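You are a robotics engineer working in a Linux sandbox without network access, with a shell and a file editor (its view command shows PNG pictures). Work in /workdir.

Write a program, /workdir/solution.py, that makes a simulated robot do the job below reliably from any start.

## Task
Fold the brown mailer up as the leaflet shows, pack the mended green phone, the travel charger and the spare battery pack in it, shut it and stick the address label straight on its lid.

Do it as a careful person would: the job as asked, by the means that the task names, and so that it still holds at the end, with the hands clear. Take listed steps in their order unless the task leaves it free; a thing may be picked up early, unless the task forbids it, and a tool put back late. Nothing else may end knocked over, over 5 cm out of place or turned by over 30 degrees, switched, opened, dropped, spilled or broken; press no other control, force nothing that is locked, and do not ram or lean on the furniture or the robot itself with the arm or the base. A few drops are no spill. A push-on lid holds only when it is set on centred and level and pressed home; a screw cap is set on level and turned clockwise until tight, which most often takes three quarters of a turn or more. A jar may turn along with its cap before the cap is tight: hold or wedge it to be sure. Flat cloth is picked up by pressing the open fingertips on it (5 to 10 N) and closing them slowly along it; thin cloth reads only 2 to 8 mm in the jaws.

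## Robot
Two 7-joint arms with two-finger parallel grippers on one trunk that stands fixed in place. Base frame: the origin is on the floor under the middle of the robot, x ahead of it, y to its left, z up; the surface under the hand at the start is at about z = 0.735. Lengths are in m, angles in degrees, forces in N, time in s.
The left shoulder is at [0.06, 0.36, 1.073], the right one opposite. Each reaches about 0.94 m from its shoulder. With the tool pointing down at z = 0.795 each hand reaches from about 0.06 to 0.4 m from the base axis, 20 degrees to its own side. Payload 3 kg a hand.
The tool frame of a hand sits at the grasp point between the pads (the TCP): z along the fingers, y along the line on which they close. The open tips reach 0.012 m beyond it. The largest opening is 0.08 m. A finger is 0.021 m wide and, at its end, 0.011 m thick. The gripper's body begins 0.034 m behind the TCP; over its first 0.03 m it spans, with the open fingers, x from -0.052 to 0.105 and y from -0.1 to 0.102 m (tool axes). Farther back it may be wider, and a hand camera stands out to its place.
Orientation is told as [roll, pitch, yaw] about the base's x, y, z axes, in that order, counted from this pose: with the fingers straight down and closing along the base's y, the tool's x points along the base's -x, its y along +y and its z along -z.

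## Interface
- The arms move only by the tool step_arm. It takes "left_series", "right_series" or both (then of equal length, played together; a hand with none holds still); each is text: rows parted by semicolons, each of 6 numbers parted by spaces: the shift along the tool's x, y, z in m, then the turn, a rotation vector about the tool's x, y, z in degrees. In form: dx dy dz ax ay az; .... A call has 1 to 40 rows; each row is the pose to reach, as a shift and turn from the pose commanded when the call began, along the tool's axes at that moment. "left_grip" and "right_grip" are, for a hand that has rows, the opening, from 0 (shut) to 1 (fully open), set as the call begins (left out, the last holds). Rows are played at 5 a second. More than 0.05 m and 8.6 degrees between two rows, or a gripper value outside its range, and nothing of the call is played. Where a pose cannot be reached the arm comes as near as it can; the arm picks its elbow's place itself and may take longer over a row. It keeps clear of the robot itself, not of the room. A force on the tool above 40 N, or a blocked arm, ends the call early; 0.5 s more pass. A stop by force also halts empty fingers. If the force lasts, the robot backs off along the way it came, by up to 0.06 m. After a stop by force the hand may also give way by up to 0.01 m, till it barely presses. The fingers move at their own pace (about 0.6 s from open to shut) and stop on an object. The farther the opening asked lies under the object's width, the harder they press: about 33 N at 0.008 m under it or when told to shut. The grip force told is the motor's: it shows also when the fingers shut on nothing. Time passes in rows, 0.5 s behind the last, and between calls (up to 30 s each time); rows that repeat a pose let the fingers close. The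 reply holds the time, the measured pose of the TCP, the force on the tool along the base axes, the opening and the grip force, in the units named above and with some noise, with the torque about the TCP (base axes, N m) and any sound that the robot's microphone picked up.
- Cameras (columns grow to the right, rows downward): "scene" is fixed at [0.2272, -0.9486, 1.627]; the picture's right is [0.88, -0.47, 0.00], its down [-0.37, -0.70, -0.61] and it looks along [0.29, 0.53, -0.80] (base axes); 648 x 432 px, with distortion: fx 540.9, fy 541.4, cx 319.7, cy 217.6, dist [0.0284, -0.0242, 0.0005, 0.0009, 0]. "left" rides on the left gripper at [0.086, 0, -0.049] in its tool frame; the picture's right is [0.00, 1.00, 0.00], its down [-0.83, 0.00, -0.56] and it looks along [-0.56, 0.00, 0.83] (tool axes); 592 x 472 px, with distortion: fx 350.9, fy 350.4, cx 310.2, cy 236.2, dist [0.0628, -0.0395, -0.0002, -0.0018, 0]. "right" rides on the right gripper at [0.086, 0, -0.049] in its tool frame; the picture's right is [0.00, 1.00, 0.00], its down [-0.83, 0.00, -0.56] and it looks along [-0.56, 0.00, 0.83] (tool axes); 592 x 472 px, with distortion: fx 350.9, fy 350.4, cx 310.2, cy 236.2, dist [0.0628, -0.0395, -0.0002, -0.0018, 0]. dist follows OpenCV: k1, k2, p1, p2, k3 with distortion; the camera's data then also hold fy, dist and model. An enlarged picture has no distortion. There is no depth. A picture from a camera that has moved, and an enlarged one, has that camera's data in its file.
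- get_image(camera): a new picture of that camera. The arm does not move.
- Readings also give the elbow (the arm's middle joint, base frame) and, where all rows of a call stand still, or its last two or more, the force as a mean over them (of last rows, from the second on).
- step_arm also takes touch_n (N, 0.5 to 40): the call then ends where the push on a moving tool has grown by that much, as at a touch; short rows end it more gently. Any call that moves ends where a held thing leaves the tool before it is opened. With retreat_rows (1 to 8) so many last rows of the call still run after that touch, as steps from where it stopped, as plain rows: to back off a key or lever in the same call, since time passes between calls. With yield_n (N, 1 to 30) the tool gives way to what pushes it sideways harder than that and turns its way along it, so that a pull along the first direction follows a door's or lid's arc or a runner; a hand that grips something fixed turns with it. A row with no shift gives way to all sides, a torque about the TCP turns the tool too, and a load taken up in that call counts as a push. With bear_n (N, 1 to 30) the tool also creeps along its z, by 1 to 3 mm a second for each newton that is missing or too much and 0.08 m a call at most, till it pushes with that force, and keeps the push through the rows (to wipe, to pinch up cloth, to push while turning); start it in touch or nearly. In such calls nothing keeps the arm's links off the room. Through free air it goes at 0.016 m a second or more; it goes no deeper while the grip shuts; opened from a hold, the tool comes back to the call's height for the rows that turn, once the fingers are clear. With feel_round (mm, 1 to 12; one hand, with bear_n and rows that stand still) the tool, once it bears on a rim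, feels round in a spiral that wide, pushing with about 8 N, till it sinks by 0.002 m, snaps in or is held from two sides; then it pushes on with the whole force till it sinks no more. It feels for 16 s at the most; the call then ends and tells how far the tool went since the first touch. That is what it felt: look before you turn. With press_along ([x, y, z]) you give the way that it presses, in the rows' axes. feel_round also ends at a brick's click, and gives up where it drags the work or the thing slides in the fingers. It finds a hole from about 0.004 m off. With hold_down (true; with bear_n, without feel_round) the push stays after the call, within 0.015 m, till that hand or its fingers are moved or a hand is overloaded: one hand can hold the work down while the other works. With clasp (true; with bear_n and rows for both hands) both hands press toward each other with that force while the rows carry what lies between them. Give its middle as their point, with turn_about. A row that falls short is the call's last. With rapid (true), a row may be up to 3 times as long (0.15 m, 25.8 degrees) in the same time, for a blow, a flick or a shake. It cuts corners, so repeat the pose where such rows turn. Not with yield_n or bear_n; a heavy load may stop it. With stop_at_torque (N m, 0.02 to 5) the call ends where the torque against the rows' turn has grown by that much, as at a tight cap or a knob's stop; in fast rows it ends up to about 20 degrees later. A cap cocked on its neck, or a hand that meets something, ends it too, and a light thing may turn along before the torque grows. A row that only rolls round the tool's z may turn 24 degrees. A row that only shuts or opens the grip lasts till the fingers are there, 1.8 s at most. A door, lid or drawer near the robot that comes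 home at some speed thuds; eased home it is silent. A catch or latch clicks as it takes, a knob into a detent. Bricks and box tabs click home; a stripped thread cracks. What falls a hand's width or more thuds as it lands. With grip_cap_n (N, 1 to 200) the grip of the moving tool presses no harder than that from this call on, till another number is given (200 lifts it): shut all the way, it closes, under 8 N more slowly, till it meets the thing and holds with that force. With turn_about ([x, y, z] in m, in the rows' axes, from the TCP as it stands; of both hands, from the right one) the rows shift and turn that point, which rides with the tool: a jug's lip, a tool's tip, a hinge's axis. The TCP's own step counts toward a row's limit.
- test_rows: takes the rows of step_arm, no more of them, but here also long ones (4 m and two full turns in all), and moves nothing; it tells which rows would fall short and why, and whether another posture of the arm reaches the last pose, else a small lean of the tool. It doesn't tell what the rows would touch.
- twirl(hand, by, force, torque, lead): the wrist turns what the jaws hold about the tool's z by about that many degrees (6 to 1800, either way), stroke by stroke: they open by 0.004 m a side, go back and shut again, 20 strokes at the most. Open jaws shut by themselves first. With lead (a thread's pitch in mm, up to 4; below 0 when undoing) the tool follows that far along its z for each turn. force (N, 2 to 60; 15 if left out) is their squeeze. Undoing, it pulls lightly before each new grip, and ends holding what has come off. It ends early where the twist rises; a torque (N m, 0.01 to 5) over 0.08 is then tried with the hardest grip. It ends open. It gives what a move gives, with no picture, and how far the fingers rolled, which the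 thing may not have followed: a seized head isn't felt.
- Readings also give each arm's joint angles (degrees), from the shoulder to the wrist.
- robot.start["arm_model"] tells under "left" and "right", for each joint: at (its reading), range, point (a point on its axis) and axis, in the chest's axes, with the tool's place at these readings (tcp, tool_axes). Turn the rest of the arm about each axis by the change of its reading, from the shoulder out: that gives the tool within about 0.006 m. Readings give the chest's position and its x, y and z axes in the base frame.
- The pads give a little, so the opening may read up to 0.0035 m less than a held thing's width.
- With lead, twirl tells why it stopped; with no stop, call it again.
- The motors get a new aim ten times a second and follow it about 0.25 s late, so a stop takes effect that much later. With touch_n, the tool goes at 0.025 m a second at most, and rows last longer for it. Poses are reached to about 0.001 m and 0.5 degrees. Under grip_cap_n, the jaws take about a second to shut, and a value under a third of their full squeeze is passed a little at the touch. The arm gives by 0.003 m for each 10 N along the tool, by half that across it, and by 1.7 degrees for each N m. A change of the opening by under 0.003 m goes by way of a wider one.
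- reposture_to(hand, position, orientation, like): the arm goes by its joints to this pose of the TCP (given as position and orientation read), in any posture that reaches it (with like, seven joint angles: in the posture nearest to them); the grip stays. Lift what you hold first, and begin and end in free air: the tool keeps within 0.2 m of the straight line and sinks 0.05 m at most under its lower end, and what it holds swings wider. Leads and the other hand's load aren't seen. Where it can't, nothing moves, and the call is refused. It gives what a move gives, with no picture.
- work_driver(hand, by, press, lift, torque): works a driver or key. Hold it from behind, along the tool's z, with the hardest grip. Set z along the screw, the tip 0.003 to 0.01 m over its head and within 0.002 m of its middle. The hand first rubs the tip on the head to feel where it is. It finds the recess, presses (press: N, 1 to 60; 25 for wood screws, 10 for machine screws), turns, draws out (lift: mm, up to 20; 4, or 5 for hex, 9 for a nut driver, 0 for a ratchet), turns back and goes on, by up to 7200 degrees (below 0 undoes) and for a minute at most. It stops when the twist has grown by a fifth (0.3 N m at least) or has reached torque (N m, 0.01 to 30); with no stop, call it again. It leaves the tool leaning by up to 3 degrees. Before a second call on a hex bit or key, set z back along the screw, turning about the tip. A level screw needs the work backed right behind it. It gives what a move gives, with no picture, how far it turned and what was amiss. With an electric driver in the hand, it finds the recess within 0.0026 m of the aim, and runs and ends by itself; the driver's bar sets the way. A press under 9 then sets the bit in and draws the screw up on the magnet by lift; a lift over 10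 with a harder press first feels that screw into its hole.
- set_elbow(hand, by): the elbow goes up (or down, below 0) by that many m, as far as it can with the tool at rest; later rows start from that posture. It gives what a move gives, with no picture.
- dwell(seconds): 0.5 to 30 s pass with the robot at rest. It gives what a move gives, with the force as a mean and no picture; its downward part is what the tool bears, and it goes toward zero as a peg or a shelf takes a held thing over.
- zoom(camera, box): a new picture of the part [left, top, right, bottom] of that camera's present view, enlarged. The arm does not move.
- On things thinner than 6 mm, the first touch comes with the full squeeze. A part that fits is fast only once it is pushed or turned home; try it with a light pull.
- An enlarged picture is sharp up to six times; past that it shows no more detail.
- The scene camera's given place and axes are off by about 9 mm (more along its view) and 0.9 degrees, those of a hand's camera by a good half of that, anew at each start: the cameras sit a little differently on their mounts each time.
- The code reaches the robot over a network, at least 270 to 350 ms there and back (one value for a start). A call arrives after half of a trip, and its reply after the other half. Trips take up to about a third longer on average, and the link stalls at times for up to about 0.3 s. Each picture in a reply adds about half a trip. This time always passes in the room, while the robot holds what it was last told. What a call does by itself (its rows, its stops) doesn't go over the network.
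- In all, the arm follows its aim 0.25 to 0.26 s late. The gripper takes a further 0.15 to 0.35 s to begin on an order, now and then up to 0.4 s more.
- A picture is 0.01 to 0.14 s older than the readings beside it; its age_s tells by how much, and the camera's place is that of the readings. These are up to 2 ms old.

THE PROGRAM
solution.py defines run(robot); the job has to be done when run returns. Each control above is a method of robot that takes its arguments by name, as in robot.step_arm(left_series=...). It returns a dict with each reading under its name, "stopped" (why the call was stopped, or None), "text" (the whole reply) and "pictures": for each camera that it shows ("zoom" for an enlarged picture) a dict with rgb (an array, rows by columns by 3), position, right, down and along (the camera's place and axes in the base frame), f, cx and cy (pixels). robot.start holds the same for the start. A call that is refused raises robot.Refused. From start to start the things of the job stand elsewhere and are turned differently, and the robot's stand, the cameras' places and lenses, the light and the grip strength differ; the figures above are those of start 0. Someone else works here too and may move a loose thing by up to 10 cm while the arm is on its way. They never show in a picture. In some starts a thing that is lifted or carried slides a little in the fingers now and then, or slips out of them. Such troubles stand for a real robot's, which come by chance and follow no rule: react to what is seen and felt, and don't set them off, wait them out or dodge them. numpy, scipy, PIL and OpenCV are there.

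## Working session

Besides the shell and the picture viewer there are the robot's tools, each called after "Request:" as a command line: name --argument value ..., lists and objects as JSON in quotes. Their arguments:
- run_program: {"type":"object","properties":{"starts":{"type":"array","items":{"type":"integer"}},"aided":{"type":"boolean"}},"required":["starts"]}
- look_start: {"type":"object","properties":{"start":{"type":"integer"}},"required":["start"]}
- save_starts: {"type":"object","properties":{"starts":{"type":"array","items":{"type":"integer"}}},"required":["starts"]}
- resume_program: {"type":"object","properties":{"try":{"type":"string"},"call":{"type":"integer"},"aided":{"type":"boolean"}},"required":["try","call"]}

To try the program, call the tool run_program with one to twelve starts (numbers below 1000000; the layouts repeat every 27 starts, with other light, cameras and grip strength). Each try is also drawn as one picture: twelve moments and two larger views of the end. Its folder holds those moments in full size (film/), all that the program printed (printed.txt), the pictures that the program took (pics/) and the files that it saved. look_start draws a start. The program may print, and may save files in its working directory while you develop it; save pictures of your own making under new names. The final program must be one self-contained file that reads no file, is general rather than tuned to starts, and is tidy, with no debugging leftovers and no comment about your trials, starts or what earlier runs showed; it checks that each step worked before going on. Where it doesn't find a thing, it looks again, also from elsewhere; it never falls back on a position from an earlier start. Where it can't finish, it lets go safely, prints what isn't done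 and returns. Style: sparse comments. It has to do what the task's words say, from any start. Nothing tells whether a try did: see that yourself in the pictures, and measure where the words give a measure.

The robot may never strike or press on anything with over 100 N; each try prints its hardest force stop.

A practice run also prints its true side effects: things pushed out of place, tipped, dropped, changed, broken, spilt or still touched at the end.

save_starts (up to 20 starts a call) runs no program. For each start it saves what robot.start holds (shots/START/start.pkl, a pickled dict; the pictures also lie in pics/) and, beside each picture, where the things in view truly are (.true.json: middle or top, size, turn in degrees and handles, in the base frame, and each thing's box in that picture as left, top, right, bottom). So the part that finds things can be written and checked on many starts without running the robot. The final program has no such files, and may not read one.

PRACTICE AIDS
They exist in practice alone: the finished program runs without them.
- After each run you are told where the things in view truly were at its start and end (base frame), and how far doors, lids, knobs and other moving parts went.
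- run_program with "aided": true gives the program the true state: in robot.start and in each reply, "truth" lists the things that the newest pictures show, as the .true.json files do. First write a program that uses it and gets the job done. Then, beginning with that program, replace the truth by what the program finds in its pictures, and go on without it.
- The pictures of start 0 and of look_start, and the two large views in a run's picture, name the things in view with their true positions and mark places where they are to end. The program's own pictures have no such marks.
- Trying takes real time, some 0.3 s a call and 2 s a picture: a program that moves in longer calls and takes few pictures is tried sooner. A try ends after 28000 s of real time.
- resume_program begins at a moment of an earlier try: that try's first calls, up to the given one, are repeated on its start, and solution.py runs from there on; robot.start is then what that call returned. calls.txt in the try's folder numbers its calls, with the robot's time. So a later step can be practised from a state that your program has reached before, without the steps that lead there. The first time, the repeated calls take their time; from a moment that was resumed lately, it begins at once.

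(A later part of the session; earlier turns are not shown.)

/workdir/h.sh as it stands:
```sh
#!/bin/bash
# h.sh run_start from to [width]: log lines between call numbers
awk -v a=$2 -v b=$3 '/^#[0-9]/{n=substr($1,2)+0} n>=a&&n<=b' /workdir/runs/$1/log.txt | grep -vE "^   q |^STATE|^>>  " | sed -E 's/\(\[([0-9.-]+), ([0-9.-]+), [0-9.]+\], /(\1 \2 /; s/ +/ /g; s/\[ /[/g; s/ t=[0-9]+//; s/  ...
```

```bash
cd /workdir; cat dev/core.py dev/arm.py dev/model.py dev/plan.py dev/debug.py; cat mk.sh; head -c 300 dev/armdata.py
```

```text
import numpy as np, cv2, time, pickle, itertools
from scipy.spatial.transform import Rotation as Rot
np.set_printoptions(precision=1,suppress=True,linewidth=200)
_log=None
def print(*a):
    global _log
    if _log is None: _log=open('log.txt','w')
    _log.write(' '.join(str(x) for x in a)+'\n'); _log.flush()
def short(k): return ''.join(w[0] for w in k.replace('brown mailer ','').split()).upper()
R0=np.diag([-1.,1.,-1.])
X,Y,UP=np.eye(3)
TABLE,MAT,CARD=735.,737.,738.5
def vec(*p): return np.array(p,float)
HANDS=('left','right')
OTHER=dict(left='right',right='left')
class Trouble(Exception):
    """A step went wrong and may be tried again."""
class GiveUp(Exception):
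    """Another try would only do harm."""
def sin(a): return np.sin(np.radians(a))
def cos(a): return np.cos(np.radians(a))
def norm(v): return float(np.linalg.norm(v))
def rpy2R(o): return Rot.from_euler('xyz',o,degrees=True).as_matrix()@R0
def R2rpy(R): return Rot.from_matrix(R@R0.T).as_euler('xyz',degrees=True)
def unit(v):
    v=np.array(v,float); return v/norm(v)
def rot(axis,deg): return Rot.from_rotvec(unit(axis)*deg,degrees=True).as_matrix()
def Rz(d): return rot(UP,d)
def rotvec(R): return Rot.from_matrix(R).as_rotvec(degrees=True)
def frame(z,x=None,y=None):
    z=unit(z)
    if x is not None:
        x=np.array(x,float); x=unit(x-z*(x@z)); return np.c_[x,np.cross(z,x),z]
    y=np.array(y,float); y=unit(y-z*(y@z)); return np.c_[np.cross(y,z),y,z]
def interp(a,b,step=40,ang=8):
    rv=rotvec(a[1].T@b[1])
    n=int(max(1,np.ceil(norm(b[0]-a[0])/step),np.ceil(norm(rv)/ang)))
    return [(a[0]+(b[0]-a[0])*k/n,a[1]@Rot.from_rotvec(rv*k/n,degrees=True).as_matrix()) for k in range(1,n+1)]
class Bot:
    """All lengths in mm."""
    def __init__(s,robot):
        s.r=robot; s.last=robot.start; s.ref=(np.zeros(3),np.eye(3)); s.truth={}; s.clicks=0; s.holder=None; s.stale=set()
        s.offset={h:np.zeros(3) for h in HANDS}; s.cmd={h:s.pose(h) for h in HANDS}
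        s.chain={h:Chain((robot.start.get('arm_model') or ARM)[h],np.array(robot.start['chest position'])) for h in HANDS}
    def posture(s,h,path,other=None):
        """Joint angles at the first pose from which the arm follows the path with the most room."""
        ch=s.chain[h]; found=[]; now=s.joints(h)
        if other is None: other=s.chain[OTHER[h]].balls(s.joints(OTHER[h]))
        fine=[w for a,b in zip(path,path[1:]) for w in interp(a,b,60,15)]
        for q7 in (-45,-150,60):
            q0=np.array([42,12,0,110,0,58,q7] if h=='left' else [-10,10,0,120,0,50,q7],float)
            for w in interp(ch.fk(q0)[:2],path[0],80,25): q0,e=ch.ik(*w,q0,n=5,out=20)
            for out in (20,0,40):
                q=ch.ik(*path[0],ch.ik(*path[0],q0,n=15,out=out)[0])[0]
                if any(norm(q-f[1])<8 for f in found): continue
                score=99; r=q
                for w in [path[0]]+fine:
                    r,e=ch.ik(*w,r,n=10)
                    room=np.minimum(r-ch.lim[:,0],ch.lim[:,1]-r).min()
                    score=min(score,min(room,20)-10*max(0,e-.5),gap(ch.balls(r),other)-35)
                found.append((score-.004*np.abs(q-now).sum()-max(0,abs(q[4])-110)/6,q))
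        return sorted(found,key=lambda f:-f[0])
    def swing(s,h,p,R,q):
        try: s.last=s.r.reposture_to(hand=h,position=[float(v)/1000 for v in p+s.offset[h]],orientation=[float(v) for v in R2rpy(R)],like=[float(v) for v in q])
        except s.r.Refused as e: print('   refused',q,e); return False
        s.cmd[h]=(np.array(p,float),R); s.stale.discard(h); s.log(h,s.cmd[h]); print('   q',q,s.joints(h))
        if s.last['stopped']: s.sync(h); raise Trouble(s.last['stopped'])
        return True
    def fly(s,h,path):
        """Goes to the first pose of the path in the best posture for it; over the top where the direct way is tight."""
        p,R=path[0]; ch=s.chain[h]; found=[q for score,q in s.posture(h,path) if score>-25][:3]
        if not found: raise Trouble('out of reach')
        for q in found:
            room=[s.room(ch.balls(v)) for v in np.linspace(s.joints(h),q,12)]
            if min(room)>min(25,room[0]-3,room[-1]-3) and s.swing(h,p,R,q): return
            print('   detour',np.array(room))
            def above(p): return vec(*(p[:2]+np.clip(vec(480,-300 if h=='right' else 50)-p[:2],-90,90)),max(p[2],1100))
            s.go(h,above(s.cmd[h][0]),soft=True)
            if s.swing(h,above(p),R,ch.ik(above(p),R,q)[0]):
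                if not s.swing(h,p,R,q): s.go(h,p,R)
                return
        s.go(h,p,R)
    def pose(s,h): return np.array(s.last[h+'_position'])*1000-s.offset[h],rpy2R(s.last[h+'_orientation'])
    def force(s,h): return np.array(s.last.get(h+'_mean force',s.last[h+'_force']))
    def width(s,h): return s.last[h+'_gripper_width']*1000
    def joints(s,h): return np.array(s.last[h+'_joint angles'])
    def sync(s,h): s.cmd[h]=s.pose(h)
    def rows(s,h,poses):
        p0,Ra=s.cmd[h]
        return ';'.join(' '.join('%.5f'%v for v in np.r_[Ra.T@(p-p0)/1000,rotvec(Ra.T@R)]) for p,R in poses)
    def log(s,h,goal):
        p,R=s.pose(h); c,M=s.ref
        ex=' | '.join(l for l in s.last['text'].split('\n') if not l.startswith(('time','left_','right_','chest','left joints','right joints','stops so','right joints','left joints')))
        print('#%d t=%.0f'%(s.r._n,s.last['time']),h[0],M.T@(p-c),'err',M.T@(p-goal[0]),'%.1f'%norm(rotvec(R.T@goal[1])),'F',M.T@s.force(h),'w %.1f'%s.width(h),'g %.0f'%gap(*[s.chain[k].balls(s.joints(k)) for k in HANDS]),
              ('touch'+' click'*('click' in ex)) if 'as much as was asked' in ex else ex[:200])
    def send(s,h,path,grip,**kw):
        """Plays the poses; returns why that ended early ('touch' for a touch that was asked for), or ''."""
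        for i in range(0,len(path),40):
            part=path[i:i+40]; old=s.cmd[h]; kw[h+'_series']=s.rows(h,part)
            opening={h+'_grip':min(1,grip/80)} if i==0 and grip is not None else {}
            s.last=s.r.step_arm(**kw,**opening); text=s.last['text']; p=s.pose(h)[0]; goal=s.cmd[h]=part[-1]
            s.clicks+=any('heard' in line and 'click' in line for line in text.splitlines())
            s.log(h,goal)
            if s.last['stopped'] and 'as much as was asked' in text:
                fine=[q for u,w in zip([old]+part,part) for q in interp(u,w,.1,.2)]
                s.cmd[h]=min(fine+[old],key=lambda q:norm(q[0]-p)); return 'touch'
            if s.last['stopped']: s.sync(h); s.stale.add(h); return s.last['stopped']
            if 'out of reach' in text: s.sync(h); print([s.joints(k) for k in HANDS]); return 'out of reach'
            if h in s.stale and norm(s.force(h))<2 and norm(goal[0]-old[0])>30: s.sync(h); s.stale.discard(h)
            elif 'bear_n' in kw:
                d=old[1]@kw['press_along']; s.cmd[h]=(goal[0]+d*(d@(p-goal[0])),goal[1])
        return ''
    def via(s,h,poses,grip=None,step=40,ang=8,hold=0,soft=False,loose=False,**kw):
        """Moves through the poses and rests for hold rows. With soft, a stop is returned instead of raised;
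        with loose, card that slides out of the fingers doesn't end the move."""
        path=[]
        for p,R in poses: path+=interp(path[-1] if path else s.cmd[h],(np.array(p,float),R),step,ang)
        path+=path[-1:]*hold
        for attempt in range(12):
            why=s.send(h,path,grip,**kw)
            if s.holder==OTHER[h] and '(%s hand)'%s.holder in why and attempt<2: s.sync(s.holder); s.bear(s.holder)
            elif not(loose and 'held thing left' in why): break
            i=int(np.argmin([norm(p-s.pose(h)[0]) for p,R in path])); path=interp(s.cmd[h],path[i])+path[i+1:]
            if grip is not None and abs(grip-s.width(h))<3.5: grip=None
        if why not in('','touch') and not soft: raise Trouble(why)
        return why
    def bear(s,h,force=30,shift=0):
        """Presses straight down, and keeps pressing while the other hand works."""
        s.shift(h,shift,step=.7,hold=4,bear_n=force,hold_down=True,press_along=(-UP@s.cmd[h][1]).tolist()); s.holder=h
    def go(s,h,p,R=None,**kw): return s.via(h,[(p,s.cmd[h][1] if R is None else R)],**kw)
    def shift(s,h,d,**kw): return s.go(h,s.cmd[h][0]+d,**kw)
    def exact(s,h,p,R=None,tol=.6,n=2,**kw):
        R=s.cmd[h][1] if R is None else R
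        s.go(h,p,R,hold=1,**kw)
        for i in range(n):
            if norm(s.pose(h)[0]-p)<tol: break
            s.sync(h); s.go(h,p,R,hold=1)
        s.sync(h)
    def touch(s,h,d,force=2,step=1):
        return s.shift(h,d,touch_n=force,step=step,soft=True)
    def pic(s,cam,box=None,show=False):
        r=s.r.get_image(camera=cam) if box is None else s.r.zoom(camera=cam,box=[float(v) for v in box])
        if 'truth' in r:
            s.truth={t['name']:t for t in r['truth']}; s.pic_n=s.r._n
            if show: print('  pic #%d'%s.r._n,cam,' '.join('%s=%.0f'%(short(k),t['now']) for k,t in sorted(s.truth.items()) if 'now' in t),[(t['centre'],t['yaw'],t['tilt']) for k,t in s.truth.items() if k=='brown mailer'])
        return list(r['pictures'].values())[0]
def project(pic,P):
    R=np.array([pic['right'],pic['down'],pic['along']]);q=(np.array(P)-np.array(pic['position'])*1000)@R.T
    z=np.maximum(q[...,2],1);x=q[...,0]/z;y=q[...,1]/z
    if pic.get('dist') is not None:
        k1,k2,p1,p2,k3=pic['dist'];r2=np.minimum(x*x+y*y,1.6);g=1+k1*r2+k2*r2**2+k3*r2**3
        x,y=x*g+2*p1*x*y+p2*(r2+2*x*x),y*g+p1*(r2+2*y*y)+2*p2*x*y
    return np.stack([pic['f']*x+pic['cx'],pic.get('fy',pic['f'])*y+pic['cy']],-1)
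def zoom_at(b,cam,ref,P,half):
    u,v=project(ref,P); H,W=ref['rgb'].shape[:2]; hh=half*H/W
    u=np.clip(u,half,W-half); v=np.clip(v,hh,H-hh)
    return b.pic(cam,[u-half,v-hh,u+half,v+hh])
def blank_pose(truth):
    piv={'back wall':(0,51.3),'front wall':(0,-51.3)}
    T={t['name']:t for t in truth}; m=T['brown mailer']
    flat=all(abs(t.get('now',0))<2 for t in truth)
    if flat: piv.update({'lid':(0,112.2),'tuck flap':(0,212.2)})
    for n,g in(('left',-1),('right',1)):
        piv.update({n+' outer wall':(g*93.3,0)})
        if flat: piv.update({n+' back ear':(g*90,82.7),n+' front ear':(g*90,-82.7),n+' inner wall':(g*161.1,0),n+' wall top':(g*154.4,0),n+' lid wing':(g*82,160.7)})
    A=[(0,0)];B=[m['centre'][:2]]
    for k,v in piv.items():
        if 'brown mailer '+k in T: A.append(v);B.append(T['brown mailer '+k]['pivot'][:2])
    A=np.array(A);B=np.array(B)*1000
    a=(A-A.mean(0))@[1,1j];bb=(B-B.mean(0))@[1,1j]
    yaw=np.degrees(np.angle((bb*a.conj()).sum())) if len(A)>3 else m['yaw']
    M=Rz(yaw); c=B.mean(0)-M[:2,:2]@A.mean(0)
    return np.r_[c,738.5],M
def skew(a): return np.array([[0,-a[2],a[1]],[a[2],0,-a[0]],[-a[1],a[0],0]])
HAND_BALLS=np.array([(0,y,-52,19) for y in np.linspace(-84,84,9)]+[(0,y*.93,-78,26 if abs(y)>50 else 32) for y in np.linspace(-84,84,9)]
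    +[(0,0,-115,46),(0,0,-140,46),(0,0,-170,46),(0,-62,-120,28),(0,62,-120,28),(92,0,-58,22),(68,0,-75,12),(48,0,-90,12),(-40,0,-52,22),(-40,0,-66,22)])
class Chain:
    def __init__(s,model,chest):
        s.at=np.array(model['at']);s.lim=np.array(model['range'],float);s.lim[3,1]-=8
        s.pt=(np.array(model['point'])+chest)*1000;s.ax=np.array([unit(a) for a in model['axis']])
        s.p=(np.array(model['tcp'])+chest)*1000;s.R=np.array(model['tool_axes']).T
        s.K=[skew(a) for a in s.ax];s.KK=[k@k for k in s.K]
    def fk(s,q):
        R=np.eye(3);t=np.zeros(3);P=np.empty((7,3));A=np.empty((7,3))
        for i,d in enumerate(np.radians(q-s.at)):
            P[i]=R@s.pt[i]+t;A[i]=R@s.ax[i]
            R=R@(np.eye(3)+np.sin(d)*s.K[i]+(1-np.cos(d))*s.KK[i]);t=P[i]-R@s.pt[i]
        return R@s.p+t,R@s.R,P,A
    def ik(s,p,R,q,n=40,out=None):
        q=np.array(q,float);lo=s.lim[:,0]+2;hi=s.lim[:,1]-2
        for i in range(n):
            pp,RR,P,A=s.fk(q)
            e=np.r_[p-pp,300*np.radians(rotvec(R@RR.T))]
            J=np.vstack([np.cross(A,pp-P).T,300*A.T])
            if out is not None:
                side=unit(np.cross(UP,P[4]-P[0]))*np.sign(P[0,1])
                e=np.r_[e,.3*(sin(out)*norm(np.cross(unit(P[4]-P[0]),P[3]-P[0]))-side@(P[3]-P[0]))]
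                J=np.vstack([J,.3*np.r_[np.cross(A[:3],P[3]-P[:3])@side,0,0,0,0]])
            if norm(e)<.2: break
            d=J.T@np.linalg.solve(J@J.T+100*np.eye(len(e)),e)
            stuck=((q<=lo)&(d<0))|((q>=hi)&(d>0))
            if stuck.any():
                J[:,stuck]=0;d=J.T@np.linalg.solve(J@J.T+100*np.eye(len(e)),e)
            d=np.degrees(d);d*=15/max(15,np.abs(d).max())
            q=np.clip(q+d,lo,hi)
        return q,norm(e[:6])
    def balls(s,q):
        p,R,P,A=s.fk(q)
        w=P[5];z=R[:,2];k=p-z*207
        ex=[(w,55),(k,50),(k-z*35,50),((w+k)/2,50)]
        up=-A[4] if A[4]@(w-P[3])>0 else A[4]
        side=-A[5]*np.sign(P[0,1])
        ex+=[(w+side*75,55),(w+side*82+up*70,42),(w+side*68+up*140,42),(w-side*15,52)]
        ex+=[(w+up*d,60) for d in(200,260,320)]+[(P[3]+A[3]*d,62) for d in(-60,0,60)]
        return np.vstack([np.c_[p+HAND_BALLS[:,:3]@R.T,HAND_BALLS[:,3]],[np.r_[a,r] for a,r in ex]])
def gap(a,b): return (np.linalg.norm(a[:,None,:3]-b[None,:,:3],axis=2)-a[:,None,3]-b[None,:,3]).min()
def shadow(chain,q,width):
    """Balls that cover all that an arm can hide from a camera."""
    p,R,P,A=chain.fk(q)
    fingers=np.array([(0,g*(width/2+y),z,r) for g in(-1,1) for y,z,r in((6,4,11),(9,-8,13),(16,-22,15),(20,-34,16))])
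    upper=[np.r_[P[1]+(P[3]-P[1])*k,75] for k in(0,.25,.5,.75)]+[np.r_[P[1]-UP*d,85] for d in(100,200,300)]
    return np.vstack([chain.balls(q),np.c_[p+fingers[:,:3]@R.T,fingers[:,3]],upper])
def _panels():
    P={'B':(None,None,None,[(-93.2,-51.3),(93.2,-51.3),(93.2,51.3),(-93.2,51.3)])}
    P['FW']=('B',(0,-51.3),(-1,0),[(-89.8,-51.3),(-89.8,-111.7),(-10.5,-111.7),(-8,-104.5),(0,-101.2),(8,-104.5),(10.5,-111.7),(89.8,-111.7),(89.8,-51.3)])
    P['BW']=('B',(0,51.3),(1,0),[(89.8,51.3),(89.8,112.2),(-89.8,112.2),(-89.8,51.3)])
    P['L']=('BW',(0,112.2),(1,0),[(82.4,112.2),(82.4,212.2),(-82.4,212.2),(-82.4,112.2)])
    P['TF']=('L',(0,212.2),(1,0),[(77.2,212.2),(77.2,245),(75,254),(69,262),(62,265),(54,266.2),(-54,266.2),(-62,265),(-69,262),(-75,254),(-77.2,245),(-77.2,212.2)])
    for n,g in(('L',-1),('R',1)):
        m=lambda pts:[(g*x,y) for x,y in pts]
        ear=[(90,55),(133,55),(136.8,58.5),(136.8,94.7),(111.5,108.7),(90,109.8)]
        P[n+'FE']=('FW',(g*90,0),(0,-g),m([(x,-y) for x,y in ear]))
        P[n+'BE']=('BW',(g*90,0),(0,-g),m(ear))
        P[n+'OW']=('B',(g*93.2,0),(0,-g),m([(93.2,-51.3),(99,-52.8),(154.4,-52.8),(154.4,52.8),(99,52.8),(93.2,51.3)]))
        P[n+'WT']=(n+'OW',(g*154.4,0),(0,-g),m([(154.4,-48.7),(161.1,-48.7),(161.1,48.7),(154.4,48.7)]))
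        P[n+'IW']=(n+'WT',(g*161.1,0),(0,-g),m([(161.1,-48.7),(219.3,-45.7),(219.3,-10),(222.3,-9.5),(222.3,9.5),(219.3,10),(219.3,45.7),(161.1,48.7)]))
        P[n+'LW']=('L',(g*82,0),(0,-g),m([(82,114),(91.5,116),(103.8,122),(115.8,132.7),(125.6,144.6),(133.6,156.7),(133.6,186.7),(82,205.2)]))
    return P
PANELS=_panels()
def panel_frames(ang):
    F={}
    for k,(par,piv,ax,pts) in PANELS.items():
        if par is None: F[k]=(np.eye(3),np.zeros(3));continue
        R,t=F[par];Q=rot([*ax,0],ang.get(k,0));p=np.array([*piv,0.])
        F[k]=(R@Q,t+R@(p-Q@p))
    return F
def panel_cloud(ang,step=4):
    out={}
    for k,(R,t) in panel_frames(ang).items():
        pts=np.array(PANELS[k][3],np.float32);lo=pts.min(0);hi=pts.max(0)
        G=[(x,y) for x in np.arange(lo[0],hi[0],step) for y in np.arange(lo[1],hi[1],step) if cv2.pointPolygonTest(pts,(float(x),float(y)),False)>0]
        for a,b in zip(pts,np.roll(pts,1,0)): G+=list(np.linspace(a,b,int(np.linalg.norm(a-b)/step*2)+2))
        G=np.array(G);out[k]=np.c_[G,np.zeros(len(G))]@R.T+t
    return out
def box_dist(q,lo,hi):
    d=np.maximum(np.array(lo)-q,q-np.array(hi));return np.linalg.norm(np.maximum(d,0),axis=1)+np.minimum(d.max(1),0)
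def hand_dist(p,R,w,pts):
    """mm, same frame; distances to fingers, body, camera"""
    q=(pts-p)@R;f=np.c_[q[:,0],np.abs(q[:,1])-w/2,q[:,2]]
    fin=np.minimum(box_dist(f,(-10.5,0,-8),(10.5,11.5,12)),box_dist(f-np.c_[0*f[:,0],np.clip((-8-f[:,2])*.55,0,15),0*f[:,0]],(-10.5,0,-34),(10.5,11.5,-8)))
    body=np.minimum(box_dist(q,(-21,-102,-60),(21,102,-34)),box_dist(q,(-32,-102,-100),(32,102,-55)))
    body=np.minimum(body,box_dist(q,(-46,-90,-200),(46,46,-100)))
    body=np.minimum(body,box_dist(q,(-52,-18,-77),(-20,18,-40)))
    cam=np.minimum(box_dist((q-[93,0,-59])@rot([0,1,0],-34),(-13,-13,-13),(13,13,13)),box_dist((q-[55,0,-85])@rot([0,1,0],-34),(-40,-7,-5),(40,7,5)))
    return fin.min(),body.min(),cam.min()
def turn_of(a): return (a+180)%360-180
def phasor(a): return np.exp(1j*np.radians(a))
WEIGHT,SPREAD=45j,140
PUSHES=[(g*p.real+1j*p.imag,g*n.real+1j*n.imag) for g in(-1,1) for p,n in((25-111.7j,1j),(75-111.7j,1j),(15+266.2j,-1j),(42+266.2j,-1j),(219.3+30j,-1),(219.3-30j,-1),
    (195+47j,-1j),(195-47j,1j),(77.2+232j,-1),(136.8+78j,-1),(136.8-78j,-1),(133.6+172j,-1))]
HULL=np.array([g*p.real+1j*p.imag for g in(-1,1) for p in(30-112j,105-112j,137-95j,178-70j,220-46j,222+0j,220+46j,178+90j,150+135j,134+187j,100+230j,70+263j,22+266j)])
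def pushed(point,normal,far):
    """The shift and the turn of the flat blank, in its own frame, when a point of its edge is pushed that far."""
    lever=((point-WEIGHT).conjugate()*normal).imag; pole=WEIGHT+1j*normal*SPREAD**2/lever
    turn=np.exp(1j*np.sign(lever)*far/abs(point-pole))
    return pole*(1-turn),turn
def plan_push(start,goal,blank_room,finger_room):
    """The first of the few pushes that take the blank to the goal; poses are complex (place, turn)."""
    far=np.arange(0,221,10.); point,normal=[np.array(v)[:,None] for v in zip(*PUSHES)]
    shift,turn=pushed(point,normal,far); finger=shift+turn*(point-normal*14); finger[:,0]-=normal[:,0]*10
    place,turned,cost,first=np.array([start[0]]),np.array([start[1]]),np.zeros(1),None; best=(np.inf,None)
    for depth in range(5):
        c,e=place[:,None,None],turned[:,None,None]; C,E=c+e*shift,e*turn
        tight=np.maximum(0,-blank_room(C,E)); tight=np.maximum.accumulate(np.maximum(0,tight-tight[...,:1]),axis=2)
        blocked=np.maximum.accumulate(finger_room(c+e*finger)<0,axis=2)|(far==0)
        total=(cost[:,None,None]+1+far/500+tight/4+blocked*1e3).ravel(); C,E=C.ravel(),E.ravel()
        miss=np.hypot(abs(C-goal[0])/14,np.degrees(np.angle(E/goal[1]))/8)
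        index=np.arange(len(total)); first=index if first is None else first[index//shift.size]
        done=total+np.maximum(miss-.5,0)*1.2; k=done.argmin()
        if done[k]<best[0]: best=done[k],first[k]
        if best[0]<depth+2.2: break
        rank=np.argsort(total+abs(C+E*WEIGHT-goal[0]-goal[1]*WEIGHT)/90+abs(np.angle(E/goal[1]))*1.6)[:3000]
        cells=np.c_[C.real/18,C.imag/18,np.angle(E)*7][rank].round()
        keep=rank[np.sort(np.unique(cells,axis=0,return_index=True)[1])[:120]]
        place,turned,cost,first=C[keep],E[keep],total[keep],first[keep]
    if best[0]>500: raise Trouble('no room to push the mailer')
    i,j=divmod(best[1],len(far)); print('   plan %.1f'%best[0],PUSHES[i],far[j])
    return *PUSHES[i],far[j]
NAMES=dict(phone='mended green phone',charger='travel charger',battery='spare battery pack',label='address label')
LOOKS=[]; CHEAT=False
_snap=Watch.snap
def snap(s,camera='right'):
    shot=_snap(s,camera); b=s.b; shot.truth=dict(b.truth); shot.n=b.r._n
    LOOKS.append(dict(n=b.r._n,cam=camera,q={h:b.joints(h) for h in HANDS},w={h:float(b.width(h)) for h in HANDS},truth=dict(b.truth),box=dict(s.box),unknown=getattr(s,'_unknown',None),mat=s.mat))
    s._shot=shot; return shot
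def keep(s,unknown): s._unknown=unknown
def tell(s,tag,shot=None):
    b=s.b; T=dict((shot or s._shot).truth); s._unknown=None
    if not T and 'truth' not in b.r.start:
        print('>> SEE',tag,s.c[:2],'%.1f'%s.box['yaw'],' '.join('%s=%.0f'%(k,v) for k,v in s.box.items() if k in PANELS)); save(s); return
    if s.box.get('FW') is not None or 'brown mailer' not in T: T.update(s.rep('=',(0,0,20),half=90))
    LOOKS[-1]['truth']=T; A={short(k):t['now'] for k,t in T.items() if 'now' in t}; bad=tag=='BAD'
    if 'brown mailer' in T:
        c,M=blank_pose(list(T.values())); yaw=rotvec(M)[2]; d=(s.c-c)[:2]
        if tag=='survey': s.bias=d; print('mat',s.mat,'bias',d,np.array([s.box['right',i] for i in range(6)]),s.box['card']*255)
        d=d-s.bias; e=turn_of(s.box['yaw']-yaw); wrong=[k for k in A if abs(s.box.get(k,0)-A[k])>(5 if k in('FW','BW','L') else 14)]
        bad=bad or norm(d)>3 or abs(e)>2 or bool(set(wrong)&set(LOOKS[-1]['unknown'] or()))
        print('>> SEE' +' WRONG'*bool(bad),tag,'#%d'%s._shot.n,s.c[:2],'%.1f'%s.box['yaw'],'err',d,'%.1f'%e,' '.join('%s=%.0f/%.0f'%(k,s.box.get(k,0),A[k]) for k in sorted(A) if k in wrong or k in(LOOKS[-1]['unknown'] or()) or k in('FW','BW','L') and k in s.box))
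        if bad and CHEAT: s.believe({**s.box,**{k:v for k,v in A.items() if k in s.box or abs(v)>14},'x':c[0]+s.bias[0],'y':c[1]+s.bias[1],'yaw':yaw})
    save(s); return tag=='BAD' and CHEAT and 'brown mailer' in T
def tell_item(s,kind):
    t=s._shot.truth.get(NAMES[kind]); p=np.r_[s.label[0][:2],s.label[1]] if kind=='label' else s.items[kind]
    print('   item',kind,p,t and (t['centre'],t['yaw'],t['tilt']))
def save(s): pickle.dump(LOOKS,open('looks.pkl','wb'))
Watch.snap,Watch.keep,Watch.tell,Watch.tell_item=snap,keep,tell,tell_item
_rep=Fold.rep
Fold.rep=lambda s,tag,*a,**k:_rep(s,tag,*a,**k) if 'truth' in s.b.r.start and(tag[:1]=='!' or tag=='=' or tag and getattr(s,'step',0)>=REP) else {}
REP=7
def dump(s):
    keep=('box','items','mat','label','top','braced','way_out','finished','bias'); s.off=s.b.offset['left']; keep+=('off',)
    print('STATE',repr({k:getattr(s,k,None) for k in keep}).replace('\n','').replace('np.float64','').replace('np.float32','').replace('array(','np.array(').replace(', dtype=float32',''))
def drive(robot,upto=99,state=None,first=0,extra=None):
    s=Job(robot)
    if state: s.__dict__.update(state); s.believe(s.box); s.b.offset['left']=s.off; s.b.sync('left')
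    for i,step in enumerate(s.steps()):
        if i<first: continue
        if i>=upto: break
        s.step=i
        with np.printoptions(precision=4): dump(s)
        try: s.achieve(*step)
        except (Trouble,GiveUp) as why: print('>> FAILED',why); s.retreat(); return s
        if extra: extra(s,i)
    print('>> END at time',s.b.last['time'],'cpu',time.process_time())
    return s
#!/bin/bash
# mk.sh eNN [dry-start]
cd /workdir; cat dev/core.py dev/arm.py dev/armdata.py dev/model.py dev/eyes.py dev/plan.py dev/fold.py dev/job.py dev/debug.py dev/$1.py > solution.py
if [ -n "$2" ]; then OMP_NUM_THREADS=1 python3 dry.py $2; fi
ARM={'left': {'at': [30.74, 29.12, 3.68, 84.32, -1.95, 66.62, 34.76], 'range': [[-164.0, 164.0], [-99.0, 99.0], [-164.0, 164.0], [6.0, 174.0], [-164.0, 164.0], [-33.0, 179.0], [-209.0, 119.0]], 'point': [[0.06, 0.36, 0.0], [0.06, 0.36, 0.0], [0.1922, 0.2814, 0.2761], [0.2513, 0.2401, 0.236], [0.5694
```

```bash
cd /workdir; ./h.sh 103_start38 462 535 210
```

```text
 support 0.96 267
>> = BW=84 FW=88 L=-36 LIW=90 LWT=90 RWT=92 TF=19 (0.508 -0.342 -85.0, 0)
>> SEE inspect #470 [506.9 -342.2] -85.2 err [0.6 0.3] -0.2 BW=85/84 FW=85/88 L=-37/-36
 packed battery 2602.0
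 item battery [520. -368. 0.] (0.521 -0.369 -85.0, 0)
>> STEP packing the charger at time 1072.2
 item charger [407.2 -720.4 55. ] (0.416 -0.724 -125.0, 0)
 hover 0.84 1.00
#486 r [32.8 -14.3 170.3] err [55.8 -20.3 81.3] 5.8 F [-1.2 -0.2 -0.3] w 0.1 heard: thud | stopped in row 26 (right hand): the held thing left the tool; the commanded pose is now the measured one
>> TROUBLE it has slipped
 support 0.98 257
>> = BW=84 FW=88 L=-36 LIW=90 LWT=90 RWT=92 TF=19 (0.508 -0.342 -85.0, 0)
>> SEE inspect #492 [506.8 -341.8] -85.2 err [0.5 0.7] -0.2 BW=85/84 FW=85/88 L=-37/-36
 packed charger 0
 item charger [495.4 -376.1 55. ] (0.484 -0.459 -84.0, 0)
>> AGAIN packing the charger
 item charger [473.8 -461.3 -85. ] (0.484 -0.459 -84.0, 0)
#509 r [116.2 -43.6 73.9] err [-0.2 -0.8 16.4] 0.2 F [-0.7 -1.7 4.1] w 56.1 stopped in row 7 (right hand): the force on the tool passed its limit at 40 N (the readings are from after the stop); the commanded po
>> TROUBLE stopped in row 7 (right hand): the force on the tool passed its limit at 40 N (the readings are from after the stop); the commanded pose is now the measured one
 support 0.94 288
>> = BW=84 FW=88 L=-36 LIW=90 LWT=90 RWT=92 TF=19 (0.508 -0.342 -85.0, 0)
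>> SEE inspect #515 [506.7 -342. ] -85.3 err [0.4 0.5] -0.3 BW=85/84 FW=85/88 L=-37/-36
 packed charger 0
 item charger [473.8 -461.3 -85. ] (0.484 -0.459 -84.0, 0)
>> AGAIN packing the charger
 item charger [473.7 -461.2 -85. ] (0.484 -0.459 -84.0, 0)
#525 r [116.7 -42.8 73.8] err [0.6 -0.1 16.3] 0.4 F [-0.9 -1.4 2.9] w 56.4 stopped in row 7 (right hand): the force on the tool passed its limit at 40 N (the readings are from after the stop); the commanded pos
>> TROUBLE stopped in row 7 (right hand): the force on the tool passed its limit at 40 N (the readings are from after the stop); the commanded pose is now the measured one
 support 0.94 286
>> = BW=84 FW=88 L=-36 LIW=90 LWT=90 RWT=92 TF=19 (0.508 -0.342 -85.0, 0)
>> SEE inspect #531 [506.7 -342.1] -85.2 err [0.4 0.4] -0.2 BW=85/84 FW=85/88 L=-36/-36
 packed charger 0
 item charger [473.7 -461.2 -85. ] (0.484 -0.459 -84.0, 0)
>> AGAIN packing the charger
>> FAILED packing the charger
```

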